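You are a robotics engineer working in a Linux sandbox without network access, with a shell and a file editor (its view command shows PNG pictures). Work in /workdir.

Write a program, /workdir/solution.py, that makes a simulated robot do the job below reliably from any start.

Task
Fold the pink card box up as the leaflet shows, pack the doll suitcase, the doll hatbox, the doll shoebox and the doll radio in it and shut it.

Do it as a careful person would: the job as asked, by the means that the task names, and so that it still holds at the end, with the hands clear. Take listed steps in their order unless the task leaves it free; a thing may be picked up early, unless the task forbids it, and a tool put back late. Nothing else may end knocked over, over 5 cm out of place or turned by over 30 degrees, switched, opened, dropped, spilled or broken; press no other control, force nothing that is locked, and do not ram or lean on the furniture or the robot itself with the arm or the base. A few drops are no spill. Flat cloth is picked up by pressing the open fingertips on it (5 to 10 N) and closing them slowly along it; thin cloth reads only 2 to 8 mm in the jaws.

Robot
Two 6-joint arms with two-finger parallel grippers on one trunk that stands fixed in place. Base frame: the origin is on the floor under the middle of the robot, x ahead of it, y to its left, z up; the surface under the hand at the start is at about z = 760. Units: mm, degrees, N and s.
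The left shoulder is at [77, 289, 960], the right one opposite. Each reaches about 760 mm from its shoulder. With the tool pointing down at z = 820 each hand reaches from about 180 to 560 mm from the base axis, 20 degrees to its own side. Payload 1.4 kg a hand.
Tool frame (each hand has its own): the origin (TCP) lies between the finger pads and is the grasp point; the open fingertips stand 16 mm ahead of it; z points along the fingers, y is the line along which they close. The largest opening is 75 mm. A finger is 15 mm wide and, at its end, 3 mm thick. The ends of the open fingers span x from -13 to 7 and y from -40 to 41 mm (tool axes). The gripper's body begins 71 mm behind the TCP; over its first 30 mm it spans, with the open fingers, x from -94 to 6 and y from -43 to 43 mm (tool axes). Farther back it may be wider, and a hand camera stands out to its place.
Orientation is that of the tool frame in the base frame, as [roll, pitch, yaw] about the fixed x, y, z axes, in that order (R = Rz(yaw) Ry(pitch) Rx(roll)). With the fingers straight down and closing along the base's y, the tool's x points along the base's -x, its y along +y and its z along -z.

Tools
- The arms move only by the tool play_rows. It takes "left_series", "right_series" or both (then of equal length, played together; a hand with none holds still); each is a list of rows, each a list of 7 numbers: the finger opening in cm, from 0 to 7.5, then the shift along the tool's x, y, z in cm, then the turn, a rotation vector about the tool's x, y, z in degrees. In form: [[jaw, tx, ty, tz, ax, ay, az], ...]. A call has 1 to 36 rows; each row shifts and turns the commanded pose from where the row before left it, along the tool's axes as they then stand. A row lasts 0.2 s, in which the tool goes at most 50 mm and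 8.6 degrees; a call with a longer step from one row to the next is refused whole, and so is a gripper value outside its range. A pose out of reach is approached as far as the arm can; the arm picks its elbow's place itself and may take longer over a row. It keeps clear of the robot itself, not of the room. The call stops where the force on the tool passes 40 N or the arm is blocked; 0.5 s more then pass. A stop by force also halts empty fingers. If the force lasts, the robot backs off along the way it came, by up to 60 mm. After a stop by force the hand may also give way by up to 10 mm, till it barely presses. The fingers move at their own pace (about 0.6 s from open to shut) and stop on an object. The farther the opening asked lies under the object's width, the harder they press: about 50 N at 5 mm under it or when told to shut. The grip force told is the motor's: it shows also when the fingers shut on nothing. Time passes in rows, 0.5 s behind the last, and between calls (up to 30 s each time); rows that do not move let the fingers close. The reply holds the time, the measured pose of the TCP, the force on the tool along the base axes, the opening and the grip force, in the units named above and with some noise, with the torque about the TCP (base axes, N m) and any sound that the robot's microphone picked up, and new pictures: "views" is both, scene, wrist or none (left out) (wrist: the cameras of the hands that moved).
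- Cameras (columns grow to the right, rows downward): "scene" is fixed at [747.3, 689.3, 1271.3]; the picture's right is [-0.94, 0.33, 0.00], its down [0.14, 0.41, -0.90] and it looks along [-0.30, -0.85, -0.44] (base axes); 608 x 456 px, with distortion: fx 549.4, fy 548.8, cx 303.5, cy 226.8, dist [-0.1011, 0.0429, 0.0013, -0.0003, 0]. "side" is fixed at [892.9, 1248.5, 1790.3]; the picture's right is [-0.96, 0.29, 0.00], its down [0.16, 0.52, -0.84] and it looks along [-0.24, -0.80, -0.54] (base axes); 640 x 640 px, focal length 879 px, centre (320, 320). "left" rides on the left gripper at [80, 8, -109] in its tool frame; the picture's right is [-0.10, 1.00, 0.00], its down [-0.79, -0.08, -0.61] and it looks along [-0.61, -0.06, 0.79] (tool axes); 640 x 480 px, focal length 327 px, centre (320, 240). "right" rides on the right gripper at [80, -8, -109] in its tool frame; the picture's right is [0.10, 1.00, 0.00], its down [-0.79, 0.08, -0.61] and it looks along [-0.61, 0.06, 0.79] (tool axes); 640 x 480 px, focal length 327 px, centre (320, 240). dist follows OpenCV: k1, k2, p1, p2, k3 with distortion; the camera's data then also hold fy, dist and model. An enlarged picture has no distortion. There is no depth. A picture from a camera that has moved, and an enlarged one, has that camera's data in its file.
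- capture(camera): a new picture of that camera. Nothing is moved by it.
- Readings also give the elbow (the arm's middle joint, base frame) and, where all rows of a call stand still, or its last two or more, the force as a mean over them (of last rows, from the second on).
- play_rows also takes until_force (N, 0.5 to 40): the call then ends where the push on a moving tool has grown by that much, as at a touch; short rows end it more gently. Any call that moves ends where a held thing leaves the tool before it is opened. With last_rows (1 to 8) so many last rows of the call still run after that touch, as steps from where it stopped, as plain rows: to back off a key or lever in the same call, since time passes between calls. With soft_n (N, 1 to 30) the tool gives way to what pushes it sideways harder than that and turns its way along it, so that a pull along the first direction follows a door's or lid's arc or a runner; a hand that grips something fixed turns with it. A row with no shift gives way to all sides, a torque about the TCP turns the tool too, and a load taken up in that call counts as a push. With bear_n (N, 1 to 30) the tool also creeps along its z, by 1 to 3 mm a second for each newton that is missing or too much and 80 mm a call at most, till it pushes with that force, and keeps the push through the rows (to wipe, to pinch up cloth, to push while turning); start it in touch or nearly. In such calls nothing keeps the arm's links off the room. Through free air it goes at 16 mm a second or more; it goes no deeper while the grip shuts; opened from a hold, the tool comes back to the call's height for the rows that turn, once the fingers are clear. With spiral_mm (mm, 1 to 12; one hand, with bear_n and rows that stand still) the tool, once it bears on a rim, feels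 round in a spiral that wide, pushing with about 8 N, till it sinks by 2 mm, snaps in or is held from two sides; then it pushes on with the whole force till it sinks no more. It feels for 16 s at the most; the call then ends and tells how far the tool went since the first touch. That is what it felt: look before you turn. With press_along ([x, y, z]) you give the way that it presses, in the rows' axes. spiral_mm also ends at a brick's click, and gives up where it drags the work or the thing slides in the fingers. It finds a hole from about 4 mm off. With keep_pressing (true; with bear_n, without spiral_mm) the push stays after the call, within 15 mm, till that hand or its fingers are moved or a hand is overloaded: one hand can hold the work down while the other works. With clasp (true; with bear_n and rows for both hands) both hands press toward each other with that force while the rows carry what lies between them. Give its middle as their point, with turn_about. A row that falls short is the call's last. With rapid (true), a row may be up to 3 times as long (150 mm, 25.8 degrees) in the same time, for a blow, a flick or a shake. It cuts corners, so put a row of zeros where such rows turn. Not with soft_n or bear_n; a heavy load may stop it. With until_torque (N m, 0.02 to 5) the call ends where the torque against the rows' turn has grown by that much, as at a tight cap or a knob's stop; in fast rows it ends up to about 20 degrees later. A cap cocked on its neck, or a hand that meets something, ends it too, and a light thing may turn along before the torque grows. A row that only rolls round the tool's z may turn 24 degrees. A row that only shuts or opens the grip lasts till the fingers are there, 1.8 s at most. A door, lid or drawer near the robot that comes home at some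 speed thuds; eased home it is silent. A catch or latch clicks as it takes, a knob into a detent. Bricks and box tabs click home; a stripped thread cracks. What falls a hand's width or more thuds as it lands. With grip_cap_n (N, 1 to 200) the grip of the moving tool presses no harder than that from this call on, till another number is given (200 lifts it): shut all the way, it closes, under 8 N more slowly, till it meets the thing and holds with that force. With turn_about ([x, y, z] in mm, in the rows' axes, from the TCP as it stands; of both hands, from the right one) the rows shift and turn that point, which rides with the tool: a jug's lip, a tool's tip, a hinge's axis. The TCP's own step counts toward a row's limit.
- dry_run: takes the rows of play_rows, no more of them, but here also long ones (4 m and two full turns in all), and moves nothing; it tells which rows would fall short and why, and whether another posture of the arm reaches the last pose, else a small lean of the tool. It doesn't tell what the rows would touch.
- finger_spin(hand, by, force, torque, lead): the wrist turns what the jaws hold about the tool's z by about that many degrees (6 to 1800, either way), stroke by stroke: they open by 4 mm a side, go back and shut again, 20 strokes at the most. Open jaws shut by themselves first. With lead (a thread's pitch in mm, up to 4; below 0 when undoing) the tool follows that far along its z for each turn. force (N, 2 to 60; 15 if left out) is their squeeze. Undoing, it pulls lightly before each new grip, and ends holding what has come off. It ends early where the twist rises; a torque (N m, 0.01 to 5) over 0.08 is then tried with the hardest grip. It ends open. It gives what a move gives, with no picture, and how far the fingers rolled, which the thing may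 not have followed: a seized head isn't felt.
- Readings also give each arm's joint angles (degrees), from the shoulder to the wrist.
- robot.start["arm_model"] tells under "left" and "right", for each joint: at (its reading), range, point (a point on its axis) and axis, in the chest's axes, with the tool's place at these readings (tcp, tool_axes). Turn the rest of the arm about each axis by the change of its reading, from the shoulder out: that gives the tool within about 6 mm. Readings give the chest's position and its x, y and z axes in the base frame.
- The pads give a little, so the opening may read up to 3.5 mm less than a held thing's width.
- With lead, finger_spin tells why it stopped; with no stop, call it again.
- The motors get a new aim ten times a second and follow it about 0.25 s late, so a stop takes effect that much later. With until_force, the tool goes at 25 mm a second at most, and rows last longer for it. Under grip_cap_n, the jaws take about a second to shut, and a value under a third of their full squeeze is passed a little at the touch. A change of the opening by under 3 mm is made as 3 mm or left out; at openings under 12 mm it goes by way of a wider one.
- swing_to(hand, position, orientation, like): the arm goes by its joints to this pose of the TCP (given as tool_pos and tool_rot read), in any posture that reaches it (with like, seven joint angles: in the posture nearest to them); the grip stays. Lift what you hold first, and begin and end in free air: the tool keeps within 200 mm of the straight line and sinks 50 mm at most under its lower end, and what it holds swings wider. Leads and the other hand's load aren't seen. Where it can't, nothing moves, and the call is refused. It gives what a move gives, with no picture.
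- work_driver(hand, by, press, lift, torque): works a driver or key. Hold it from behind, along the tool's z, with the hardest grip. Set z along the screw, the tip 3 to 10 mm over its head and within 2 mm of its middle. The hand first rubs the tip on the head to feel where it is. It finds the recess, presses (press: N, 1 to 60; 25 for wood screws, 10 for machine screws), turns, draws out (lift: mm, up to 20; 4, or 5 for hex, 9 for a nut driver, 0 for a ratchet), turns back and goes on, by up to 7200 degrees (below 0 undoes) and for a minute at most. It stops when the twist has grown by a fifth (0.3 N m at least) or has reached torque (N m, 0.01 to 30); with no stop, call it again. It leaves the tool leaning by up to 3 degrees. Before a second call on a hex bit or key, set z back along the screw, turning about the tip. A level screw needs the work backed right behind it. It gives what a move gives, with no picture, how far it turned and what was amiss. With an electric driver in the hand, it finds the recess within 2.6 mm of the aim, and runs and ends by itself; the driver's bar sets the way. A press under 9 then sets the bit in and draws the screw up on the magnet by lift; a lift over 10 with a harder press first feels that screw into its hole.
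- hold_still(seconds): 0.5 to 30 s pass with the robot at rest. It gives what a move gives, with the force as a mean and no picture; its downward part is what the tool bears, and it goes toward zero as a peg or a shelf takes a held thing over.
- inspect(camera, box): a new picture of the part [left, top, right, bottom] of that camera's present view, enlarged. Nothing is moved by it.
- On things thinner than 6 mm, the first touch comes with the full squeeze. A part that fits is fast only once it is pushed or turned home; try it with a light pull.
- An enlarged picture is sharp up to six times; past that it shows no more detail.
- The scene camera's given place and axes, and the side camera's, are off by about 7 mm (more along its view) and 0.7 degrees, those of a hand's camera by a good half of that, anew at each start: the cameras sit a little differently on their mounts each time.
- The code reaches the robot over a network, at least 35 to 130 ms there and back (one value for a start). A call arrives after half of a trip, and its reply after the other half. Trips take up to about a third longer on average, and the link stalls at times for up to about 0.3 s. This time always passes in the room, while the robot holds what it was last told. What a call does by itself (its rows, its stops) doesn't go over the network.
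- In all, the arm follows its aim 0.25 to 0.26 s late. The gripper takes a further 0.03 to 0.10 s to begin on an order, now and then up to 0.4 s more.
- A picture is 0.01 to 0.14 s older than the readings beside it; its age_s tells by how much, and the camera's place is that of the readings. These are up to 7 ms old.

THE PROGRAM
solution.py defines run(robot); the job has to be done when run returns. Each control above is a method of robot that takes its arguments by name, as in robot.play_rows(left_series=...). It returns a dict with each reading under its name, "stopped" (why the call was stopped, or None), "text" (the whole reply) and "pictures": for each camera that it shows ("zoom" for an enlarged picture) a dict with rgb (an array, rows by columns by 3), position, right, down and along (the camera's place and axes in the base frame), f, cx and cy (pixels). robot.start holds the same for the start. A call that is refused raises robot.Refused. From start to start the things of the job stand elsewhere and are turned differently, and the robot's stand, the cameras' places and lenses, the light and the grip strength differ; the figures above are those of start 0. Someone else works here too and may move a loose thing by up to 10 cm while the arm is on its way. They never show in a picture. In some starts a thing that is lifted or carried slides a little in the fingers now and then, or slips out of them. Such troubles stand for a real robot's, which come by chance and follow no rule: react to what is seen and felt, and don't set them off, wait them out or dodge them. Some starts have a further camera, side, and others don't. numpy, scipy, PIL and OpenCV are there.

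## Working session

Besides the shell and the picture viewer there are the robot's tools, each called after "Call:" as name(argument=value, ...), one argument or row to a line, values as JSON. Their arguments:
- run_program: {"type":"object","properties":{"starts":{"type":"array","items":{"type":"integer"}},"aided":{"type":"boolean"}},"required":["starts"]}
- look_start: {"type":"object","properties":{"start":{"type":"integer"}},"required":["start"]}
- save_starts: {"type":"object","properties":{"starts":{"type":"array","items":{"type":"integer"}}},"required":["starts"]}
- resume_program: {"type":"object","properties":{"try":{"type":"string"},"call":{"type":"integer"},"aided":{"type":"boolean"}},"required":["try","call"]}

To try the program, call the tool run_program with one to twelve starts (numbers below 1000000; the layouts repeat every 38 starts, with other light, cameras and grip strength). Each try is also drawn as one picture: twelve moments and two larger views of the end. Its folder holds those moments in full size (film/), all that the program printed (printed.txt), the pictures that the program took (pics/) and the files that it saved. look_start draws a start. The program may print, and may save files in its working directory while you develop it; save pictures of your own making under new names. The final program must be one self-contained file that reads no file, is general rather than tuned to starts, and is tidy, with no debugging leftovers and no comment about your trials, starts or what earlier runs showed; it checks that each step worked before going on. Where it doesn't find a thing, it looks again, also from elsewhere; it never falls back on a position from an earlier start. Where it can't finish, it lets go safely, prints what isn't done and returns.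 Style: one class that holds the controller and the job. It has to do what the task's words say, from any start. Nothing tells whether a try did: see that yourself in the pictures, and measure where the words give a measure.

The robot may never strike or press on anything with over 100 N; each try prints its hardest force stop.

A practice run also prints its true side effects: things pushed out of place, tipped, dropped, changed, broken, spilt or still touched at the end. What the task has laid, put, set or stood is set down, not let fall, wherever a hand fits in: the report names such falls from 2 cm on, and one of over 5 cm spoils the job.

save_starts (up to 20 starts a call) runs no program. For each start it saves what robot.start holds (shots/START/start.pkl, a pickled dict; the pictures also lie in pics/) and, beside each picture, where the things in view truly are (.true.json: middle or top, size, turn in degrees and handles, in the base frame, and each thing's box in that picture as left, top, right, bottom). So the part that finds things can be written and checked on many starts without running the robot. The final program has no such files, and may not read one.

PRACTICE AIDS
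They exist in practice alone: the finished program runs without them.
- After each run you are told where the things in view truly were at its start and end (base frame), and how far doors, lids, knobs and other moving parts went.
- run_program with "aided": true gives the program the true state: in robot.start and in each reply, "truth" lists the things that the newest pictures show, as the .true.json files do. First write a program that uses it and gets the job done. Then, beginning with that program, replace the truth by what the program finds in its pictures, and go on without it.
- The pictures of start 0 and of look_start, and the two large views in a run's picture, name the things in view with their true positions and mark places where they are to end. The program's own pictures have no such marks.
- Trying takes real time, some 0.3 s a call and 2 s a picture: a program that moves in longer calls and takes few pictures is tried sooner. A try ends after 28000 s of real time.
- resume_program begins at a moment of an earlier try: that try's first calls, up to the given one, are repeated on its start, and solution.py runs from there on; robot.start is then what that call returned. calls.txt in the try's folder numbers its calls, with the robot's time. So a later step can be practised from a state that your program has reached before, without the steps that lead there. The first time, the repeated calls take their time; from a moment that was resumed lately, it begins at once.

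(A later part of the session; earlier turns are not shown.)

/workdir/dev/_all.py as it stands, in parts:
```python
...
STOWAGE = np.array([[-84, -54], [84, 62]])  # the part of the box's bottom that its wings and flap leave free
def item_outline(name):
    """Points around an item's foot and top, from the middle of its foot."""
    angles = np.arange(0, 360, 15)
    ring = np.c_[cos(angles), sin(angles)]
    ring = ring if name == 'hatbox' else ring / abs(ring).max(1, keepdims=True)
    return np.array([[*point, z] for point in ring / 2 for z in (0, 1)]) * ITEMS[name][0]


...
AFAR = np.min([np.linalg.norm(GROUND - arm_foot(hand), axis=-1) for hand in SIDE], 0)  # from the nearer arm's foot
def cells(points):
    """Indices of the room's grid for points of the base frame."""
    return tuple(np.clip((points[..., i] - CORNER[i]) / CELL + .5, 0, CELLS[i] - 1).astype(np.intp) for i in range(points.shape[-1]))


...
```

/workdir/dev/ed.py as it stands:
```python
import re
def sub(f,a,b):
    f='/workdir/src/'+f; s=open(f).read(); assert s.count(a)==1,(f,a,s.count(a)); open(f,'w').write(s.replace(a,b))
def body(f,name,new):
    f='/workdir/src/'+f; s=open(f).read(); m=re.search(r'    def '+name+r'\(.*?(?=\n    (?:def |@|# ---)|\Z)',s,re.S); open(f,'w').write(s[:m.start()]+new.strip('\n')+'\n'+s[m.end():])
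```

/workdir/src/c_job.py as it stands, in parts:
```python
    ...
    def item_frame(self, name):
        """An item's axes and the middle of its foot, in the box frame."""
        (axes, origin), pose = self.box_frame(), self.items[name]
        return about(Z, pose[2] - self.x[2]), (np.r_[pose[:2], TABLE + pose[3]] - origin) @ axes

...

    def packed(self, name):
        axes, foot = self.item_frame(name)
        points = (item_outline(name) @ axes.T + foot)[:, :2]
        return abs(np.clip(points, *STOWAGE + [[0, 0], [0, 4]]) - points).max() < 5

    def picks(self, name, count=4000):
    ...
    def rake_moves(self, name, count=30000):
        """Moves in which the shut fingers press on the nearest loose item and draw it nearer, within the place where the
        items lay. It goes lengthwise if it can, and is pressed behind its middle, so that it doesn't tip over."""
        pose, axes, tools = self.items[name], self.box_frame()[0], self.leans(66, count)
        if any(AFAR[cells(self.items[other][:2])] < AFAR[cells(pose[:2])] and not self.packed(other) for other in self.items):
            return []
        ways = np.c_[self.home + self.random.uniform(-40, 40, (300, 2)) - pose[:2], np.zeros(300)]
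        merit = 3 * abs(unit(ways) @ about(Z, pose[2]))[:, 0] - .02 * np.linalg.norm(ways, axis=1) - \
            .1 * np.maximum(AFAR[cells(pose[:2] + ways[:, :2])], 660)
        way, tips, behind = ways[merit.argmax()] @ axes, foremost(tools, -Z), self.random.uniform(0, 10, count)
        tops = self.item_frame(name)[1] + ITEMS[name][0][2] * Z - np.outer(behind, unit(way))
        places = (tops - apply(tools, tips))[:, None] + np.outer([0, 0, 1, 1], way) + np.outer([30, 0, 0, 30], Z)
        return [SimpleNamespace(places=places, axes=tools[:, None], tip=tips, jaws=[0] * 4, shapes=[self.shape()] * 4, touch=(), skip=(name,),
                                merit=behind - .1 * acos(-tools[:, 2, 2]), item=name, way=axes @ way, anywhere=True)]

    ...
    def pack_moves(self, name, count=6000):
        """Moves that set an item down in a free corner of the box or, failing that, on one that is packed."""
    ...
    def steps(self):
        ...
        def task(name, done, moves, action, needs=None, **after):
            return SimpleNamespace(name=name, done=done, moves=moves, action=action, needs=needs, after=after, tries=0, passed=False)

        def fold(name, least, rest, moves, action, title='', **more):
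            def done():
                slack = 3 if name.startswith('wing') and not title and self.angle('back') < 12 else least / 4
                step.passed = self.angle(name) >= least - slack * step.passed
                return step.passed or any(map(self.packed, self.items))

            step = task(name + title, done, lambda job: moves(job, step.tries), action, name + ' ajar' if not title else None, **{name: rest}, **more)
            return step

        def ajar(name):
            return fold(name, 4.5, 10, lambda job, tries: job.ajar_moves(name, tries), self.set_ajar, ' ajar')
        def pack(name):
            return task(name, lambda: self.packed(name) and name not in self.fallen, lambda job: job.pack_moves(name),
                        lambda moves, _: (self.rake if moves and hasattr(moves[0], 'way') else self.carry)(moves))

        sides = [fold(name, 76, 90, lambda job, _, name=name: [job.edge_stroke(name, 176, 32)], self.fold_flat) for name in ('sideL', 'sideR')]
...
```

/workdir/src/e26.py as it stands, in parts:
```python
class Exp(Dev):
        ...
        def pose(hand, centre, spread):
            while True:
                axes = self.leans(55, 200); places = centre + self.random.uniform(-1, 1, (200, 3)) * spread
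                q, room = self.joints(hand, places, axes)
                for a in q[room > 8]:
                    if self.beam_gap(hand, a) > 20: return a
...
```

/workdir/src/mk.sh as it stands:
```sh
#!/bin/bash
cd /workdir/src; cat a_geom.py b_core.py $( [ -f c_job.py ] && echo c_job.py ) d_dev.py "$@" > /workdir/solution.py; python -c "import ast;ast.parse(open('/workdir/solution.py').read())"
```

```bash
cd /workdir/dev; mkdir -p old20; cp ../src/[abcd]_*.py old20/; cat > p1.py <<'EOF'
from ed import *
sub('c_job.py', '''    def packed(self, name):
        axes, foot = self.item_frame(name)
        points = (item_outline(name) @ axes.T + foot)[:, :2]
        return abs(np.clip(points, *STOWAGE + [[0, 0], [0, 4]]) - points).max() < 5
''', '''    def packed(self, name, slack=16):
        """Whether an item is in the box, give or take so many mm."""
        axes, foot = self.item_frame(name)
        points = (item_outline(name) @ axes.T + foot)[:, :2]
        return abs(np.clip(points, *STOWAGE + [[0, 0], [0, 4]]) - points).max() < slack
''')
sub('c_job.py', '''        if any(AFAR[cells(self.items[other][:2])] < AFAR[cells(pose[:2])] and not self.packed(other) for other in self.items):
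            return []
''', '''        if self.packed(name, 50) or np.linalg.norm(pose[:2] - self.home) > 200 or \\
                any(AFAR[cells(self.items[other][:2])] < AFAR[cells(pose[:2])] and not self.packed(other) for other in self.items):
            return []
''')
sub('c_job.py', '''            return task(name, lambda: self.packed(name) and name not in self.fallen, lambda job: job.pack_moves(name),
                        lambda moves, _: (self.rake if moves and hasattr(moves[0], 'way') else self.carry)(moves))
''', '''            def done():
                neat = self.packed(name, 5) and name not in self.fallen
                step.passed = self.packed(name) and (neat or step.passed or step.tries > 5 or not self.pack_moves(name))
                return step.passed

            step = task(name, done, lambda job: job.pack_moves(name),
                        lambda moves, _: (self.rake if moves and hasattr(moves[0], 'way') else self.carry)(moves))
            return step
''')
EOF
python p1.py; cd ../src; sed -n 1,300p c_job.py
```

```text
    # ------------------------------------------------------------ choosing poses

    def options(self, hand, move, count):
        """The best of a move's variants that this hand can do: their numbers, joint readings and merits."""
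        move.axes = np.broadcast_to(move.axes, move.places.shape + (3,))
        q, room = self.joints(hand, move.places, move.axes)
        room = room.min(1)
        merit, reached = move.merit + .3 * np.minimum(room, 18), np.nonzero(room > 5)[0]
        for failed in self.failed[hand]:
            merit -= 7 * np.exp(-((q[:, 1] - failed) ** 2).sum(1) / 40 ** 2)
        for k, load in getattr(move, 'loads', {}).items():
            extra = self.push(hand, q[reached, k], load)
            give = shift_by(hand, q[reached, k], extra) / GIVE
            merit[reached] -= 12 * np.maximum(give - .8, 0)
            room[reached] *= (give < 1.3) & (joint_room(q[reached, k] + extra) > 2)
        order, slacks = np.argsort(self.random.normal(size=len(room)) * (1 + count / 50) - merit), np.full(len(room), 8.)
        order, found = order[room[order] > 5], np.zeros(0, int)
        for first in range(0, min(len(order), 1500), 4 * count):
            keep = order[first:first + 4 * count]
            for k, (jaw, shape) in enumerate(zip(move.jaws, move.shapes)):
                if len(keep):
                    gaps = self.gaps(hand, q[keep, k], jaw, shape, skip=('arm', *move.skip))
                    slack = np.min([gap for name, gap in gaps.items() if name not in move.touch], 0)
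                    slacks[keep] = np.minimum(slacks[keep], slack)
                    keep = keep[(slack > 1.5) & (np.min(list(gaps.values()), 0) > -3)]
            for k, load in getattr(move, 'loads', {}).items():
                keep = keep[self.beam_gap(hand, q[keep, k] + self.push(hand, q[keep, k], load)) > 4]
            if hasattr(move, 'beside'):
                apart = self.apart(hand, q[keep, -3:, None], 0, move.beside, 74).min((1, 2))
                merit[keep] += .3 * np.minimum(apart - 20, 0)
                keep = keep[apart > -15]
            found = np.r_[found, keep]
            if len(found) >= count:
                break
        merit += .5 * (slacks - 8)
        found = found[np.argsort(-merit[found])][:count]
        return found, q[found], merit[found]

    def pins(self, region):
        """A move in which the shut fingers come down between two corners, on flat card or on the front wall's top.
        On flat card they don't lean far sideways, where a fingertip's edge would dig in."""
        axes = self.leans(50, 9000 if region == RIM else 3200)
        axes = axes[(abs(axes[:, 2, 1]) < .56) | (region == RIM)]
        spots = np.c_[self.random.uniform(*region, (len(axes), 2)), np.full(len(axes), 51. if region == RIM else 3.)]
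        tips = foremost(axes, -Z) + np.outer(-2 * np.sign(axes[:, 2, 1]), Y)
        under = [name for name in NAMES if panel_gap(self.shape(), name, spots).min() < 8 and (region == RIM or abs(self.angle(name)) < 20)]
        merit = -.1 * acos(-axes[:, 2, 2]) - .02 * np.linalg.norm(spots[:, :2] - np.mean(region, 0), axis=1)
        return SimpleNamespace(places=(spots - apply(axes, tips))[:, None] + [30 * Z, 0 * Z], axes=axes[:, None].repeat(2, 1),
                               merit=merit, jaws=[0, 0], touch=('table', *under), skip=(), spot=spots, tip=tips)

    def holds(self, move):
        """Ways to hold the box down in a move's region, while it goes through its shapes."""
        held = move.shapes[:getattr(move, 'release', None)]
        shapes = [self.shape(), *held[::-max(1, len(held) // 5)]]
        keys, ways = np.minimum(range(len(shapes)), 1), [self.pins(move.region)]
        if self.hold and np.array_equal(np.clip(self.hold.spot[:2], *move.region), self.hold.spot[:2]):
            ways.insert(0, varied(self.hold, merit=np.array([6.]), places=self.hold.places[None], axes=self.hold.axes[None], kept=True))
        return [varied(way, places=way.places[:, keys], axes=way.axes[:, keys], shapes=shapes, jaws=0 * keys, loads={1: move.press})
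                for way in ways]

    def card_clear(self, poses, move):
        """For each pose of the box, whether the card that a move raises stays clear of the things around."""
        points, now = np.array([card_points(shape) for shape in move.shapes[::-2]]), card_points(self.shape())
        points = points[points[..., 2] > now[:, 2] + 12][::3]
        return (self.field[cells(in_room(poses, points))] > 0).all(1)

    def choose(self, moves):
        """The best hand and variant among some moves, its joint readings, and the other hand's hold if one is needed."""
        @lru_cache(None)
        def helps(hand, k):
            ways = [way for way in self.holds(moves[k]) if getattr(way, 'hand', hand) == hand]
            return [(way, *self.options(hand, way, 200 // len(ways))) for way in ways]

        @lru_cache(None)
        def sequels(hand, k):
            return self.options(hand, moves[k].sequel, 60)[1]

        choices, best = [], (-np.inf,)
        for k, move in enumerate(moves):
            for hand in [*getattr(move, 'hands', SIDE)] * int(self.card_clear(self.x[None, BOX], move)[0]):
                choices += [(merit, hand, k, number, q) for number, q, merit in zip(*self.options(hand, move, 24))]
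        for merit, hand, k, number, q in sorted(choices, key=lambda choice: -choice[0]):
            move, other = moves[k], OTHER[hand]
            if not hasattr(move, 'region'):
                return hand, variant(move, number), q, None
            if hasattr(move, 'sequel') and (self.apart(hand, q[-3:-1, None, None], 74, sequels(other, k), 0).min((0, 2)) > 8).sum() < 4:
                continue
            for way, held, held_q, held_merit in helps(other, k):
                both = merit + held_merit + 4
                if hasattr(move, 'out'):
                    both -= .1 * abs(np.cross(np.reshape(way.spot, (-1, 3))[held] - move.places[number, 1], move.out)[:, 2])
                both = self.side_by_side(hand, move, q, held_q, both, best[0] + 1)
                if both.max(initial=-np.inf) > best[0]:
                    hold = self.hold if hasattr(way, 'kept') else varied(variant(way, held[both.argmax()]), hand=other)
                    best = both.max(), hand, variant(move, number), q, hold
        if len(best) == 1:
            raise OutOfReach('no pose of the arms reaches the place')
        return best[1:]

    def side_by_side(self, hand, move, q, held_q, merit, least):
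        """The merits of holds during a move, lowered where the arms come close; holds under the least are ruled out.
        The robot also keeps apart the poses that the arms are sent to in order to push."""
        held_q = np.concatenate([held_q[:, :2], held_q[:, 1:2] + self.push(OTHER[hand], held_q[:, 1:2], move.press)], 1)
        last = getattr(move, 'release', len(q)) - 1
        poses = [(k, q[k], 0) for k in (0, *range(last, 0, -2))] + \
                [(k, q[k] + self.push(hand, q[k], load), 5) for k, load in getattr(move, 'loads', {}).items()]
        lowered = merit.copy()
        for k, pose, ease in poses:
            rest = lowered > least
            if rest.any():
                apart = (self.apart(hand, pose, move.jaws[k], held_q[rest][:, [1, 2] if k else [0, 0]], 0) + [ease, 5]).min(1)
                lowered[rest] = np.where(apart > 5, np.minimum(lowered[rest], merit[rest] - 4 + .2 * apart), -np.inf)
        return np.where(lowered > least, lowered, -np.inf)

    def arrange(self, moves):
        """Chooses a hand and a variant among some moves, holds the box with the other hand if the move asks for
        that, and brings the hand to the move's first pose."""
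        hand, move, q, hold = self.choose(moves)
        self.failed[hand].append(q[1])
        self.bent.update(self.unsure)
        ends, other = {hand: (q[0], move.jaws[0])}, OTHER[hand]
        if hold is None or hold is not self.hold:
            self.unpin()
            if hold:
                ends[hold.hand] = self.joints(hold.hand, hold.places[0], hold.axes[0])[0], 0
                self.failed[hold.hand].append(ends[hold.hand][0])
            elif self.apart(hand, q, 75, self.reading(other), 75).min() < 25 or \
                    min(self.clearance(other, self.reading(other), 75, frames=shape, skip=('arm',)) for shape in move.shapes) < 30:
                ends[other] = PARK, self.jaw[other]
        self.bring(ends)
        self.confirm(*self.unsure)
        if hold:
            self.pin(hold, move.press)
        return hand, move

    def confirm(self, *names):
        """Makes sure that the box and these of its creases are still as they were when a move was planned."""
        pose, angles = self.x[BOX], self.angles()
        quality, _ = self.update(self.snapshots(), [], names)
        if quality < 0 or (abs(self.x[BOX] - pose) > [9, 9, 4]).any() or abs(self.angles() - angles).max() > 12:
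            raise Moved("the box isn't as it was")

    def bring(self, ends, margin=10):
        """Takes the hands to their joint readings and openings, one after the other, parking one if it is in the way."""
        orders = [[(hand, *ends[hand]) for hand in order] for order in permutations(ends)]
        parked = {hand: (hand, PARK, self.jaw[hand]) for hand in ends}
        orders += [[parked[order[-1][0]], *order] for order in orders] + \
                  [[parked[step[0]] for step in order] + order for order in orders if len(order) > 1]
        for (more, tries), order in product(((12, 0), (12, 60), (0, 60), (0, 400)), orders):
            state, ways = {hand: (self.reading(hand), self.opening(hand)) for hand in SIDE}, []
            for hand, end, jaw in order:
                opening, other = max(jaw, state[hand][1]), state[OTHER[hand]]
                up, down = (self.raised(hand, q, opening, other) for q in (state[hand][0], end))
                way = self.apart(hand, end, opening, *other) > 3 and self.way_between(hand, up, down, opening, margin + more, other, tries)
                if not way:
                    break
                state[hand] = end, jaw
                ways.append([up, *way, end])
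            else:
                for (hand, _, jaw), way in zip(order, ways):
                    self.travel(hand, way, jaw)
                return
        raise Trouble('the arms find no free way')

    def pin(self, hold, press):
        """Presses the box on the table with a force."""
        hand, place, tip = hold.hand, hold.places[1], hold.tip
        if not self.hold:
            place = place + self.lead(hand, [place + 9 * Z], [0 * Z], tip) * [1, 1, .5]
            self.follow(hand, [place - Z] * 3, forces=[-2 * Z, press * Z * .6, press], tip=tip, step=6)
        if np.linalg.norm(self.force[hand] - press) > 1:
            self.follow(hand, self.tool(hand, self.goal[hand])[0], forces=press, tip=tip)
        self.hold, hold.press = hold, press
        if self.point(hand, tip)[2] < hold.spot[2] - 14 + .7 * press[2]:
            raise Trouble('the fingers slipped off the wall')

    def unpin(self):
        hold, self.hold = self.hold, None
        if hold:
            place = self.tool(hold.hand, self.goal[hold.hand])[0]
            self.follow(hold.hand, [place, place + 33 * Z], tip=hold.tip, step=9)

    # ------------------------------------------------------------ folding

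    def upright(self, across, lean, pitch=35, count=1500):
        """Tool axes whose fingers close along a level direction and lean toward it, and the finger on that side."""
        side = self.random.choice([-1., 1.], count)
        y = np.outer(side, across)
        pitches = self.random.uniform(-pitch, pitch, count)
        axes = about(np.cross(Z, across), self.random.uniform(*lean, count)) @ about(across, pitches) @ \
            np.stack([np.cross(y, -Z), y, 0 * y - Z], -1)
        return axes, side, -.1 * abs(pitches)

    def edge_stroke(self, name, top, press=0, back=30):
        """A move in which the outer finger's pad leads a panel's free edge from the table up and over. Then it goes back
        beyond the upright; from 27 mm on, the inner finger draws the panel with it."""
        (_, point, axis, *_), (length, along, region) = PANELS[name], STROKES[name]
        out, angles = np.cross(Z, axis), np.r_[0, 0, np.linspace(np.clip(self.angle(name), 8, 60), 78, 6), 90, 103, 120, 135, 150, 176]
        angles = np.r_[angles[angles < top - 4], top]
        axes, side, merit = self.upright(out, (4, 8))
        jaws = np.interp(angles, [45, 90], [60, 30])
        tips = foremost(axes, -Z)[:, None] + np.multiply.outer(np.outer(side, jaws / 2), Y)
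        shift = self.random.uniform(*along, len(axes))
        radial, normal = (np.outer(f(angles), out) + np.outer(g(angles), Z) for f, g in ((cos, sin), (sin, lambda a: -cos(a))))
        path = point + 1.5 * normal + radial * np.where(angles < 82, length, length - 11)[:, None] \
            - np.outer(np.where(angles < 82, np.minimum(length * sin(angles), 7 + angles / 10), 0), Z + .1 * out)
        path[:2] += [5 * out + 30 * Z, 5 * out]
        return SimpleNamespace(places=path + np.outer(shift, abs(axis))[:, None] - apply(axes[:, None], tips), axes=axes[:, None],
                               jaws=jaws, tips=tips, shapes=[self.shape()] * 2 + [self.shape(**{name: a}) for a in angles[2:]],
                               merit=merit - .03 * abs(shift - np.mean(along)), touch=('table', PANELS[name][0], 'base'),
                               skip=[other for other in NAMES if name in carriers(other)], angles=angles[2:], out=out, length=length,
                               name=name, region=region, press=TORQUE / length * out - 24 * Z, squash=press, back=back,
                               loads={1: -2.1 * TORQUE / length * out, 4: -2 * TORQUE / length * out, -1: -.8 * press * Z})

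    def lift_edge(self, hand, move):
        """Lifts a panel that lies flat by the friction of a fingertip on its edge."""
        out, tip, length, angle, force = move.out, move.tips[0], move.length, 0, np.linalg.norm(move.loads[1])
        self.follow(hand, move.places[1] - [0 * Z, Z], move.axes[1], forces=[0 * Z, -2.5 * Z], tip=tip, step=5)
        self.follow(hand, self.stay(hand), forces=-force * out - 4.5 * Z, tip=tip)
        start, hinge = self.stay(hand), self.point(hand, tip) - length * out
        for goal in range(12, 80, 9):
            ahead, along, normal = about(np.cross(out, Z), np.array([goal, angle + 4, angle + 94])) @ out
            self.follow(hand, start + length * (ahead - out), forces=TORQUE / length * min(angle / 14 + .5, 1) * normal - force * along, tip=tip, step=2)
            spoke = self.point(hand, tip) - hinge
            angle = atan2(spoke[2], spoke @ out)
            if angle > 34 or spoke @ along < length - 12:
                break
        self.follow(hand, [self.stay(hand) + 6 * Z, move.places[0] + 20 * Z + 4 * out], move.axes[1], tip=tip, step=6)

    def squash(self, hand, move):
        """Presses a panel that leans inward as far down as it goes, by force and not by way."""
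        tip, axes = move.tips[-1], move.axes[-1]
        for share in (.3, .5, .75, 1, 1, 1):
            spoke = self.point(hand, tip) - PANELS[move.name][1]
            angle = 90 + atan2(-spoke @ move.out, spoke[2])
            spot = self.point(hand, tip) + (move.length - 14 - np.hypot(spoke @ move.out, spoke[2])) * (cos(angle) * move.out + sin(angle) * Z)
            slant = min(angle + 20, 170)
            self.follow(hand, spot - axes @ tip, axes, forces=max(share * move.squash, 8) * (cos(slant) * Z - sin(slant) * move.out), tip=tip)
            if angle > 168:
                break

    def fold_flat(self, moves, _):
        """Pushes a panel that is ajar up and over, and lets it come back."""
        hand, move = self.arrange(moves)
        force, tip = TORQUE / move.length, move.tips[6]
        self.follow(hand, move.places[1] - [0 * Z, Z], move.axes[1], forces=[0 * Z, -Z], tip=tip, step=6)
        inward = force * np.interp(move.angles, [15, 45, 80, 135], [2.1, 1.8, 1.1, 1])
        upward = force * np.interp(move.angles, [0, 15, 40, 90, 135], [0, .45, .4, 0, -1.3])
        forces, rest = np.outer(upward, Z) - np.outer(inward, move.out), self.angle(move.name)
        if rest > 30:
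            forces *= np.clip((move.angles - rest) / (.6 * rest + 30), .1, 1)[:, None]
        if move.squash:
            self.follow(hand, move.places[2:11], jaws=move.jaws[2:11], forces=forces[:9], tip=tip, step=3)
            with suppress(Stopped):
                self.squash(hand, move)
        else:
            self.follow(hand, move.places[2:6], jaws=move.jaws[2:6], forces=forces[:4], tip=tip, step=3)
            self.lead(hand, move.places[6:], .7 * forces[4:], tip, move.jaws[6:])
        clear = move.places[8] + move.back * move.out
        self.follow(hand, [*move.places[:7:-1], clear, clear + 30 * Z], move.axes[1], tip=tip, step=7)
        self.look(**{move.name: 90 if move.squash else 55})

    def lead(self, hand, places, forces, tip, jaws=None, offset=0):
        """Leads the tool through places against a load that is only roughly known. Gives the offset that it took."""
        axes = self.tool(hand, self.goal[hand])[1]
        for k, (place, force) in enumerate(zip(places, forces)):
            for _ in range(3):
                self.follow(hand, place + offset, jaws=None if jaws is None else jaws[k], forces=force, tip=tip, step=3)
                miss = place + axes @ tip - self.point(hand, tip)
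                self.trace('miss', miss)
                offset = offset + .8 * np.clip(miss, -10, 10)
                if np.linalg.norm(miss) < (3 if k == len(places) - 1 else 8):
                    break
        return offset

    def grip(self, name, shapes, slant=55, opening=36, pivot=False, count=2500, **more):
        """A move in which the fingers come over a wall's edge, take it by its faces and go with it through these shapes.
        With pivot, the wall may do some of its turning between the pads."""
        (ends, inward), k, side = GRIPS[name], NUMBER[name], self.random.choice([-1., 1.], count)
        slants, share = self.random.uniform(-slant, slant, count), self.random.random(count)
        y, z = np.outer(side, Z), apply(about(Z, slants), inward)
        axes, shapes = np.stack([np.cross(y, z), y, z], -1), [self.shape()] * 2 + shapes
        turns, shifts = np.array([s[0][k] for s in shapes]), np.array([s[1][k] for s in shapes])
        places = (ends[0] + np.outer(share, np.subtract(ends[1], ends[0])))[:, None] - np.eye(len(shapes))[0, :, None] * 45 * z[:, None]
        slip = pivot * self.random.random(count)
        swings = turn(np.multiply.outer(-slip, turn_of(turns @ turns[0].T))) @ turns if pivot else turns
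        return SimpleNamespace(places=apply(turns, places) + shifts, axes=swings @ axes[:, None], shapes=shapes,
                               jaws=[opening] * 2 + [3] * (len(shapes) - 2), merit=-.06 * abs(slants) - 2 * abs(share - .5) - 3 * slip,
                               touch=(), skip=(name, 'top', 'inner', 'earL', 'earR') if name == 'front' else (name,), **more)

    def take(self, hand, move, force=200):
        self.follow(hand, move.places[1], move.axes[1], step=7)
        return self.clamp(hand, 0, force)

    def let_go(self, hand, opening=36, way=45):
        place, axes = self.tool(hand, self.goal[hand])
        self.clamp(hand, opening)
        self.follow(hand, place - way * axes[:, 2], step=8)
```

```bash
cd /workdir/src; sed -n 300,640p c_job.py
```

```text
    def ajar_moves(self, name, tries):
        """Moves that bend a crease of flat card: the rest of the blank is tipped up by a wall that stands while
        the panel is held down, or a fingertip lifts the panel's edge."""
        (region, walls), top, moves = TIPPING[name], min(46 + 6 * tries, 64), []
        shapes = [self.shape(name, **{name: a}) for a in np.linspace(0, top, 5)[1:]]
        for move in [self.grip(wall, shapes, 45) for wall in walls if self.angle(wall) > 70]:
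            lever = np.linalg.norm(move.places[:, 3] - move.places[:, 2], axis=1) / np.radians(top / 4)
            moves.append(varied(move, name=name, region=region, press=-22 * Z, action=self.tip, lever=lever,
                                merit=move.merit - .15 * np.maximum(min(100, lever.max()) - lever, 0)))
        if name in STROKES and (name.startswith('side') or tries > 1):
            move = self.edge_stroke(name, 45)
            push = -min(3 + .3 * tries, 3.6) * TORQUE / move.length * move.out
            moves.append(varied(move, action=self.lift_edge, merit=move.merit - 12, loads={1: push, -1: push}, press=-.5 * push - 31 * Z))
        return moves

    def tip(self, hand, move):
        self.take(hand, move)
        self.follow(hand, move.places[2:], move.axes[2:], forces=(.5 + TORQUE / move.lever) * unit(np.diff(move.places[1:], axis=0)), step=6)
        self.follow(hand, move.places[-2:0:-1], move.axes[-2:0:-1], step=8)
        self.let_go(hand)
        self.unpin()

    def set_ajar(self, moves, _):
        """Bends a panel's crease so far that it stays off the table."""
        hand, move = self.arrange(moves)
        move.action(hand, move)
        self.look(**{move.name: 10})

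    def touching(self, name, spots, shapes, axes, side=0):
        """Where a fingertip is when its finger just touches a panel's outer face, over these spots of the panel and
        in these shapes, and the points of the panel that it touches. Side names the finger, or is 0 for both."""
        balls, k = hand_balls(0), NUMBER[name]
        finger = balls[(balls[:, 3] == 0) & (balls[:, 2] > -46), :3] - TIP
        mine = np.outer(np.broadcast_to(side, len(axes)), finger[:, 1]) >= 0
        axes, tips, contacts = np.broadcast_to(axes, (len(axes), len(shapes), 3, 3)), [], []
        for i, ((x, y, gap), (turns, shifts)) in enumerate(zip(spots, shapes)):
            flat = finger @ np.swapaxes(axes[:, i], 1, 2) @ turns[k] + [x, y, 0]
            first = np.where((outside(name, flat) < 0) & mine, flat[..., 2], -99).argmax(1)
            contacts.append(flat[np.arange(len(flat)), first])
            tips.append(turns[k] @ [x, y, 0] + shifts[k] - np.outer(contacts[-1][:, 2] + gap, turns[k][:, 2]))
        return np.stack(tips, 1), np.stack(contacts, 1)

    def ear_move(self, name):
        """A move that swings an ear in and pinches it on its side. Unless the other ear props the side, it is
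        pushed near its foot, or the side would tip in and the ear's corner catch on the floor."""
        (sx, sy), wall, start = np.sign(PANELS[name][3][0]), PANELS[name][0], min(self.angle(name), 70)
        propped = max(self.angle(ear + name[-1]) for ear in ('ear', 'rear') if ear != name[:-1]) > 70
        angles = np.r_[start, start, [a for a in (-20, 5, 30, 55, 80, 105, 130, 155, 180) if a > start + 5]]
        heights = np.interp(angles, [80, 130], [28 if propped else 18, 33])
        spots = np.c_[sx * (96.5 + heights), sy * np.interp(angles, [55, 130], [112, 104]), np.r_[12, 12, 0 * angles[3:], -6]]
        shapes = [self.shape(**{name: a, wall: np.interp(a, [30, 105], [88, 92])}) for a in angles]
        axes, side, merit = self.upright(-sx * X, (0, 0), 45, 2000)
        twist = self.random.uniform(-1, 1, (len(axes), 3)) * [20, 25, 50] * self.random.random((len(axes), 1))
        axes = turn(twist[:, None] * np.interp(angles, [30, 105], [1, 0])[:, None]) @ axes[:, None]
        tips, contacts = self.touching(name, spots, shapes, axes, side)
        high, far = (abs(contacts[..., :2]) - [96.5, 68.3]).T
        tipping = (high / np.maximum(far, 1))[(angles > 0) & (angles < 100)].mean(0)
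        merit = .6 * merit - (4 if propped else 20) * tipping - .02 * np.linalg.norm(twist, axis=1)
        jaws = np.clip(98 - sx * tips[..., 0] + np.interp(angles, [30, 55, 80, 180], [-50, -20, 12, -4]), 0, 75)
        places = tips - apply(axes, finger_tip(side[:, None], jaws))
        places[:, 0] += (68 - heights[0]) * Z
        forces = 2 * np.c_[-sx * cos(angles), -sy * sin(angles), 0 * angles] * (angles < 170)[:, None]
        return SimpleNamespace(places=places, axes=axes, openings=jaws, jaws=np.median(jaws, 0), shapes=shapes, merit=merit,
                               touch=(wall,), skip=(name,), forces=forces, name=name, propped=propped,
                               region=np.add(((-70, -75), (70, 75)), (0, 25 * sy)).tolist(), press=-20 * Z)

    def fold_ear(self, moves, _):
        """Folds an ear so far that it springs back to square."""
        hand, move = self.arrange(moves)
        self.follow(hand, move.places[1], move.axes[1], move.openings[1], step=9)
        self.follow(hand, move.places[2:], move.axes[2:], move.openings[2:], move.forces[2:], step=6)
        place = move.places[-1] * [0, 1, 1] + np.sign(move.places[-1, 0]) * (89 if move.propped else 96) * X
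        self.follow(hand, [place, place + 36 * Z], jaws=12, step=6)
        self.look(**{move.name: 90})

    def steer(self, hand, move, keys):
        """Follows some of a move's poses one by one, and learns how much of its forces the card really takes."""
        forces, share = move.forces, 1
        for k in keys:
            self.follow(hand, move.places[k], move.axes[k], move.jaws[k], share * forces[k], step=5)
            (place, axes), (goal, goal_axes) = self.tool(hand), self.tool(hand, self.goal[hand])
            aside, aside_axes = self.tool(hand, self.goal[hand] + self.push(hand, self.goal[hand], forces[k]))
            ahead, given = (forces[k] @ (p + a @ TIP - goal - goal_axes @ TIP) for p, a in ((place, axes), (aside, aside_axes)))
            share = np.clip(share - .8 * ahead / given, .5, 1.7)
            self.trace('share', share)

    def roll_move(self):
        """A move in which one fingertip stands the front wall up and rolls its top and the inner wall over the
        ears, while the other finger comes down outside the front wall. A wall that has been rolled before is
        stood up by the outer finger. A key holds the inner fingertip's y and z, the opening, the lean, three creases
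        and the force along y and z."""
        axes, side, merit = self.upright(-Y, (-3, 3), 25)
        keys, bends = [], (self.angle('top'), self.angle('inner'))
        curl, steep = sum(bends), np.interp(sum(bends), [55, 100], [40, 20])
        slope = np.array([cos(steep), sin(steep)])
        for a in np.linspace(min(self.angle('front') + .5 * curl * (curl < 30), 50), 88, 6):
            force = np.interp(a, [15, 45], [5.5, 2]), np.interp(a, [15, 45, 88], [1.5, .6, 0])
            if curl < 30:
                keys.append((-75.5 - 101.4 * cos(a), max(101.4 * sin(a) - np.interp(a, [40, 88], [13, 22]), 2), 0, 12, a, 0, 0, *force))
            elif curl < 55:
                keys.append((*self.on_panel('inner', -152, 2, front=a)[1:], 0, 12, a, *bends, *force))
            else:
                keys.append((*75 * slope + [-73 - 52 * cos(a), 48 * sin(a) - 5], 75, steep, a, *bends, 4, 0))
        for least, room, lean in ((25, -20, 14), (45, 0, 16), (65, 15, 18), (85, 18, 20), (105, 12, 20), (118, 2, 14)):
            a = np.clip(curl, least, 118)
            top = min(a - 12, 90)
            _, y, z = self.on_panel('inner', -154.4, 2 * (a < 90), front=90, top=top, inner=a - top)
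            keys.append((y, z, max(y + 73 + room, 0) / cos(lean), lean, 90, top, a - top, 5 * max(cos(a), 0), -np.interp(a, [85, 118], [5.5, 8]) * sin(a)))
            if curl >= 55 and least < 80:
                keys[-1] = (*52 * slope + [-73, 44], 52, steep, 90, *bends, 4, 0)
        y, z, *rest = keys[0]
        keys = np.array([(y - 14, z + 35 + 15 * (curl > 30), *rest), (y - 14, z, *rest), *keys, (-39, 22, 34, 4, 90, 90, 48, 2, -8),
                         (-39, 5, 34, 0, 90, 90, 56, 2, -7), (-39, 75, 34, 0, 90, 90, 90, 0, 0)])
        axes = about(X, keys[:, 3]) @ axes[:, None]
        tips = foremost(axes[:, -1], -Z)[:, None] - np.multiply.outer(np.outer(side, keys[:, 2] / 2), Y)
        shift = self.random.uniform(-45, 45, len(axes))
        places = np.c_[0 * keys[:, 0], keys[:, :2]] + np.outer(shift, X)[:, None] - apply(axes, tips)
        return SimpleNamespace(places=places, axes=axes, jaws=keys[:, 2], merit=1.5 * merit - .05 * abs(shift), touch=('table',),
                               shapes=[self.shape(front=a, top=b, inner=c) for a, b, c in keys[:, 4:7]], skip=('front', 'top', 'inner'),
                               forces=np.c_[0 * keys[:, 0], keys[:, 7:]], seat=places[:, -1] - [0, 11.5, 75], loads={12: -8 * Z, -2: -25 * Z},
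                               region=((-70, 25 if curl >= 55 else 5), (70, 60)), press=-22 * Z)

    def roll_front(self, moves, _):
        """Rolls the front wall over the ears and seats its tabs."""
        hand, move = self.arrange(moves)
        if hasattr(move, 'forces'):
            self.follow(hand, move.places[1], move.axes[1], step=7)
            self.follow(hand, move.places[2:8], move.axes[2:8], move.jaws[2:8], move.forces[2:8], step=6)
            self.x[CREASES] = self.angles(front=85)
            self.update(self.snapshots(), ['front'], [])
            if self.angle('front') < 55:
                raise Trouble("the front wall didn't come up")
            self.steer(hand, move, range(8, 13))
            self.follow(hand, move.places[13:16], move.axes[13:16], move.jaws[13:16], move.forces[13:16])
        self.seat_tabs(hand, move.seat)

    def seat_tabs(self, hand, seat):
        """Pinches the inner wall against the front wall and draws it down with a light grip, until its tabs click.
        At the seat the fingertips would stand on the table between the two."""
        for height in (14, 8, 18, 12):
            self.follow(hand, seat + [0, 8, height])
            self.trace('pinch', self.clamp(hand, 0))
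            if self.opening(hand) < 11.3:
                break
            self.clamp(hand, self.opening(hand) + 18)
        for grip in (12, 12, 15, 10):
            if self.clicks > 1 or not 6 < self.clamp(hand, 0) < 13:
                break
            self.clamp(hand, 0, grip)
            with suppress(Stopped):
                self.follow(hand, [self.stay(hand)] * 3, forces=np.outer([-8, -16, -25], Z))
            self.follow(hand, self.stay(hand))
            if self.clicks < 2:
                self.clamp(hand, 15)
                self.lead(hand, [seat + 20 * Z], [0 * Z], TIP)
        self.clamp(hand, self.opening(hand) + 19)
        self.follow(hand, seat + [[0, 2, 16], [0, 0, 70]], step=6)
        self.look(front=55, top=55, inner=62)

    def tab_move(self):
        """A move in which the fingers come down on both sides of the rolled front wall."""
        axes, _, merit = self.upright(-Y, (-3, 3), 30)
        shift = self.random.uniform(-40, 40, len(axes))
        seats = np.outer(shift, X) - 67.5 * Y - apply(axes, foremost(axes, -Z))
        return SimpleNamespace(places=seats[:, None] + [[0, 8, 80], [0, 8, 6]], axes=axes[:, None], jaws=[36, 36], shapes=[self.shape()] * 2,
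                               seat=seats, loads={1: -23 * Z}, merit=merit - .05 * abs(shift), touch=('base',), skip=('front', 'top', 'inner', 'earL', 'earR'))

    @staticmethod
    def prods(axes, direction, least, best):
        """Those of some tool axes in which the shut fingers' tip goes ahead in a level direction, with the tip, the lean
        of the fingers' leading face and a merit."""
        balls, tips = hand_balls(0), foremost(axes, unit(direction - .5 * Z))
        finger = np.float32(balls[(balls[:, 3] == 0) & (balls[:, 2] < -10), :3])
        behind, above = (np.float32(way) @ finger.T - np.float32(way * tips).sum(1)[:, None] for way in (-direction @ axes, Z @ axes))
        lean = atan2(behind, above).min(1)
        good = (lean > least) & (above.min(1) > 0)
        return axes[good], tips[good], lean[good], -.08 * abs(lean[good] - best) - .06 * acos(-axes[good, 2, 2])

    def back_moves(self, top=88):
        """Moves that lift the lid by a wing, in line with the back wall."""
        backs, lids = np.linspace(self.angle('back'), top, 7)[1:], [self.angle('lid') / 2 + 3] + [6] * 5
        shapes = [self.shape(back=a, lid=b) for a, b in zip(backs, lids)]
        return [self.grip(name, shapes, 50, pivot=True, region=MIDDLE, press=-16 * Z) for name in ('wingL', 'wingR')]

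    def break_back(self, moves, _):
        """Lifts the lid and lets it come back, so that it stays ajar."""
        hand, move = self.arrange(moves)
        self.take(hand, move, 12)
        self.follow(hand, move.places[2:], move.axes[2:], forces=[1.7 * turns[NUMBER['lid']][:, 2] for turns, _ in move.shapes[2:]], step=7)
        self.follow(hand, move.places[-2:3:-1], move.axes[-2:3:-1], step=8)
        self.let_go(hand)
        self.look(back=28, lid=2)

    def on_panel(self, name, y, gap=0., **creases):
        """A point over the middle of a panel's outer face, after changes of the creases."""
        turns, shifts = self.shape(**creases)
        return turns[NUMBER[name]] @ [0, y, -gap] + shifts[NUMBER[name]]

    def lid_move(self):
        """A move in which the shut fingertips go under the lid's end and lead it over. Then they open and stand on it.
        The rear one presses the box down at the lid's crease, and the hand turns about that to shut the lid."""
        slopes, backs, rest = np.array([AJAR, AJAR, 82, 95]), np.linspace(self.angle('back'), 88, 5), self.angle('lid')
        axes = about(X, AJAR - 90) @ about(Z, self.random.uniform(-40, 40, 2500)) @ self.upright(Y, (0, 0), 40, 2500)[0]
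        axes, tips, lean, merit = self.prods(axes, -Y, 4, 20)
        back, lid, inward = np.array([(backs[0], rest, 22)] * 3 + [(a, max(rest, 10), 24) for a in backs[1:]] +
                                     [(90, max(rest, b), c) for b, c in ((27, 32), (40, 45), (52, 58))], float).T
        total = back + lid
        along, normal = np.c_[0 * back, cos(total), sin(total)], np.c_[0 * back, -sin(total), cos(total)]
        corner = 71.5 * Y + 1.5 * Z + 48 * np.c_[0 * back, cos(back), sin(back)] + 135.5 * along - 3.5 * normal
        corner[:2] += [(16 + 40 * max(cos(total[0] + self.angle('flap')), 0)) * Y + 15 * Z, 14 * Y]
        slope, shift = np.minimum(lean[:, None], 90 - total), self.random.uniform(-25, 25, len(axes))
        places = corner - inward[:, None] * np.stack([0 * slope, sin(slope), cos(slope)], -1) - apply(axes, tips)[:, None]
        forces = (normal + np.outer(np.clip(total - 110, 0, 15) / -30, [1, 1, 1]) * along) * (TORQUE / (135 - inward))[:, None]
        sole, stride = foremost(axes, -about(X, AJAR - 90) @ Z), np.outer(38 * np.sign(axes[:, 1, 1]), Y)
        turned = about(X, slopes - AJAR) @ axes[:, None]
        spots = np.array([self.on_panel('lid', 129.5, gap, back=89, lid=a) for a, gap in zip(slopes, (5, 0, 0, 0))])
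        stances = spots + (2 * apply(axes, stride) * X)[:, None] - apply(turned, (sole + stride)[:, None])
        return SimpleNamespace(places=np.concatenate([places, stances], 1) + np.outer(shift, X)[:, None], tip=tips, heel=sole + stride, toe=sole - stride,
                               axes=np.concatenate([axes[:, None].repeat(len(back), 1), turned], 1), jaws=np.r_[0 * back, [74] * 4],
                               shapes=[self.shape(back=a, lid=b) for a, b in zip([*back, 89, 89, 89, 89], [*lid, AJAR - 4, *slopes[1:]])],
                               merit=merit - .04 * abs(shift), touch=('lid', 'flap', 'back'), skip=(), region=RIM, press=3 * Y - 16 * Z,
                               forces=forces, release=len(back) + 2, loads={-2: -20 * Z}, sequel=self.tuck_move(AJAR))

    def tuck_move(self, lid):
        """A move in which the upright fingers' face carries the flap's edge over the front wall."""
        axes, tips, lean, merit = (part[:2500] for part in self.prods(self.leans(58, 20000), Y, 2, 9))
        rest = min(self.angle('flap'), 75)
        flaps = np.r_[rest, rest, np.linspace(rest, 113, 5)]
        shapes = [self.shape(back=89, lid=lid, flap=a) for a in flaps]
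        edges = np.array([self.on_panel('flap', 293.5, back=89, lid=lid, flap=a) for a in flaps])
        edges[:2] += [-30 * Y + 15 * Z, -14 * Y]
        depths, shift = np.minimum(edges[:, 2] - 58, 21), self.random.uniform(-40, 40, len(axes))
        places = edges + (np.outer(shift, X) - apply(axes, tips))[:, None] + depths[:, None] * (np.outer(np.tan(np.radians(lean)), Y) - Z)[:, None]
        turns, bending = np.array([turns[NUMBER['flap']] for turns, _ in shapes]), TORQUE / 40 * np.sqrt((flaps - rest) / (113 - rest))
        forces = bending[:, None] * turns[:, :, 2] - (2 + bending * np.interp(flaps, [55, 75, 90, 113], [1, .6, .2, -.2]))[:, None] * turns[:, :, 1]
        return SimpleNamespace(places=places, axes=axes[:, None], tip=tips, jaws=0 * flaps, shapes=shapes, lean=lean,
                               forces=forces * np.interp(flaps, [80, 113], [1, .7])[:, None], touch=('top', 'inner', 'lid'), skip=('flap',),
                               merit=merit - .03 * abs(shift) - .5 * np.maximum(lean - 16, 0))

    def stand(self, hand, move, key, force):
        """Takes the hand that stands on the lid to one of its poses, and gives the lid's angle that the hand shows."""
        self.follow(hand, move.places[key], move.axes[key], forces=force, tip=.7 * move.heel + .3 * move.toe, step=5)
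        _, y, z = self.point(hand, move.toe) - self.point(hand, move.heel)
        self.trace('stand', round(atan2(-y, z)), self.point(hand, move.heel), self.point(hand, move.toe))
        return atan2(-y, z)

    def step_on(self, hand, move):
        """Sets the rear finger down on the lid, close to its crease and yet safely on it. Gives the move as it had to be shifted."""
        _, along, normal = about(X, AJAR - 90).T
        spot = move.places[-3] + move.axes[-3] @ move.heel
        for _ in range(6):
            self.follow(hand, move.places[-3] - 2 * normal, move.axes[-3], forces=-2.5 * normal, tip=move.toe)
            self.x[CREASES] = self.angles(back=89, lid=self.stand(hand, move, -3, -2 * Y - 9 * Z))
            miss = (spot - self.point(hand, move.heel)) @ along
            if abs(miss) < 3:
                return move
            self.follow(hand, move.places[-4] + 5 * normal, move.axes[-4], forces=-2 * normal, tip=move.toe)
            move = varied(move, places=move.places + .9 * miss * along)
            self.follow(hand, move.places[-4] + 3 * normal, forces=-2 * normal, tip=move.toe)
        raise Trouble('the hand finds no footing on the lid')

    def lid_seen(self):
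        """The angle at which pictures show the lid, with the back wall upright."""
        self.update(self.snapshots(), ['lid', 'flap'], [])
        return self.angle('back') + self.angle('lid') - 89

    def tuck_flap(self, hand, move):
        """While a hand stands on the lid, the other bends the flap in and keeps it so until it has gone down behind the front wall."""
        other, press, stances = OTHER[hand], -4.5 * Y - 20 * Z, self.joints(hand, move.places[-3:-1], move.axes[-3:-1])[0]
        tuck = varied(self.tuck_move(np.clip(max(self.stand(hand, move, -3, -1.5 * Y - 5 * Z), self.lid_seen()) - 1, 58, 68)),
                      beside=np.r_[stances, stances + self.push(hand, stances, press, move.heel)])
        numbers, q, _ = self.options(other, tuck, 24)
        if not len(numbers):
            raise Trouble("the other hand doesn't reach the flap")
        tuck = variant(tuck, numbers[0])
        self.failed[other].append(q[0, 1])
        self.bring({other: (q[0, 0], 0)})
        self.update(self.snapshots(), [], [])
        lag = self.lead(other, tuck.places[1:2], [0 * Z], tuck.tip) * [0, 0, 1]
        for k in range(2, len(tuck.places) - 1):
            self.follow(other, tuck.places[k] + lag, forces=tuck.forces[k], tip=tuck.tip)
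            if k == 3:
                self.stand(hand, move, -3, press + 6 * Z)
        with suppress(Stopped):
            lag = self.lead(other, tuck.places[-1:], tuck.forces[-1:], tuck.tip, offset=lag)
            self.follow(other, tuck.places[-1] + lag, forces=tuck.forces[-1] + 2 * Z, tip=tuck.tip)
            if self.point(other, tuck.tip)[1] > (tuck.places[-1] + tuck.axes[-1] @ tuck.tip)[1] - 8:
                self.stand(hand, move, -2, press)
        place = self.stay(other)
        lift = max(66 - self.point(other, tuck.tip)[2], 5) * (Z - sin(tuck.lean) * Y) - 4 * Y
        self.lead(other, [place + lift], [2 * Z], tuck.tip)
        self.follow(other, [self.stay(other) - 20 * Y + 5 * Z, place + 40 * Z - 55 * Y], tip=tuck.tip, step=7)

    def shut_lid(self, moves, _):
        """One hand brings the lid over and stands on it. The other, which held the box until then, tucks the flap in.
        Behind the front wall, the flap springs against it and holds the lid."""
        hand, move = self.arrange(moves)
        self.follow(hand, move.places[1], move.axes[1], tip=move.tip, step=8)
        self.follow(hand, move.places[2:-4], forces=move.forces[2:], tip=move.tip, step=6)
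        self.follow(hand, move.places[-4], jaws=74, forces=move.forces[-1], tip=move.toe, step=5)
        self.x[CREASES] = self.angles(back=89, lid=AJAR - 4)
        if (move.places[-4] - self.tool(hand)[0]) @ unit(move.forces[-1]) > 12:
            self.follow(hand, move.places[-5::-1], jaws=0, tip=move.tip, step=6)
            raise Trouble("the lid doesn't go between the walls")
        self.update(self.snapshots(), [], ['lid'])
        move = self.step_on(hand, move)
        hold, self.hold = self.hold, None
        self.follow(hold.hand, hold.places[1] + [0 * Z, 8 * Z - 4 * Y, 25 * Z - 50 * Y], tip=hold.tip, step=7)
        for _ in range(4):
            self.tuck_flap(hand, move)
            self.follow(hand, move.places[-4], move.axes[-4], forces=move.forces[-1], tip=move.toe, step=5)
            if self.lid_seen() > 77:
                self.x[CREASES] = self.angles(flap=90)
                self.stand(hand, move, -2, -9 * Z)
                self.stand(hand, move, -1, -15 * Z)
                break
            move = self.step_on(hand, move)
        self.leave_lid(hand)

    def leave_lid(self, hand):
        """Lifts the hand off the lid, and looks whether the lid stays shut with the hands clear."""
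        self.follow(hand, self.stay(hand) + [0 * Z, 50 * Z], step=6)
        self.look(back=88, lid=93)
        self.bring({hand: (PARK, 75) for hand in SIDE})
        self.look(back=88, lid=93)

    def press_move(self):
        """A move in which the shut fingers press home a lid whose flap is in."""
        axes = self.leans(40, 2500)
        tips = foremost(axes, -Z)
        return SimpleNamespace(places=[[0, -30, 100], [0, -30, 52]] - apply(axes, tips)[:, None], axes=axes[:, None], tip=tips, jaws=[0, 0],
                               shapes=[self.shape(), self.shape(back=88, lid=95)], merit=-.1 * acos(-axes[:, 2, 2]), touch=('lid',), skip=())

    def press_lid(self, moves, _):
        hand, move = self.arrange(moves)
        self.follow(hand, move.places[[1, 1]], forces=[-3 * Z, -9 * Z], tip=move.tip)
        self.leave_lid(hand)

    # ------------------------------------------------------------ packing
```

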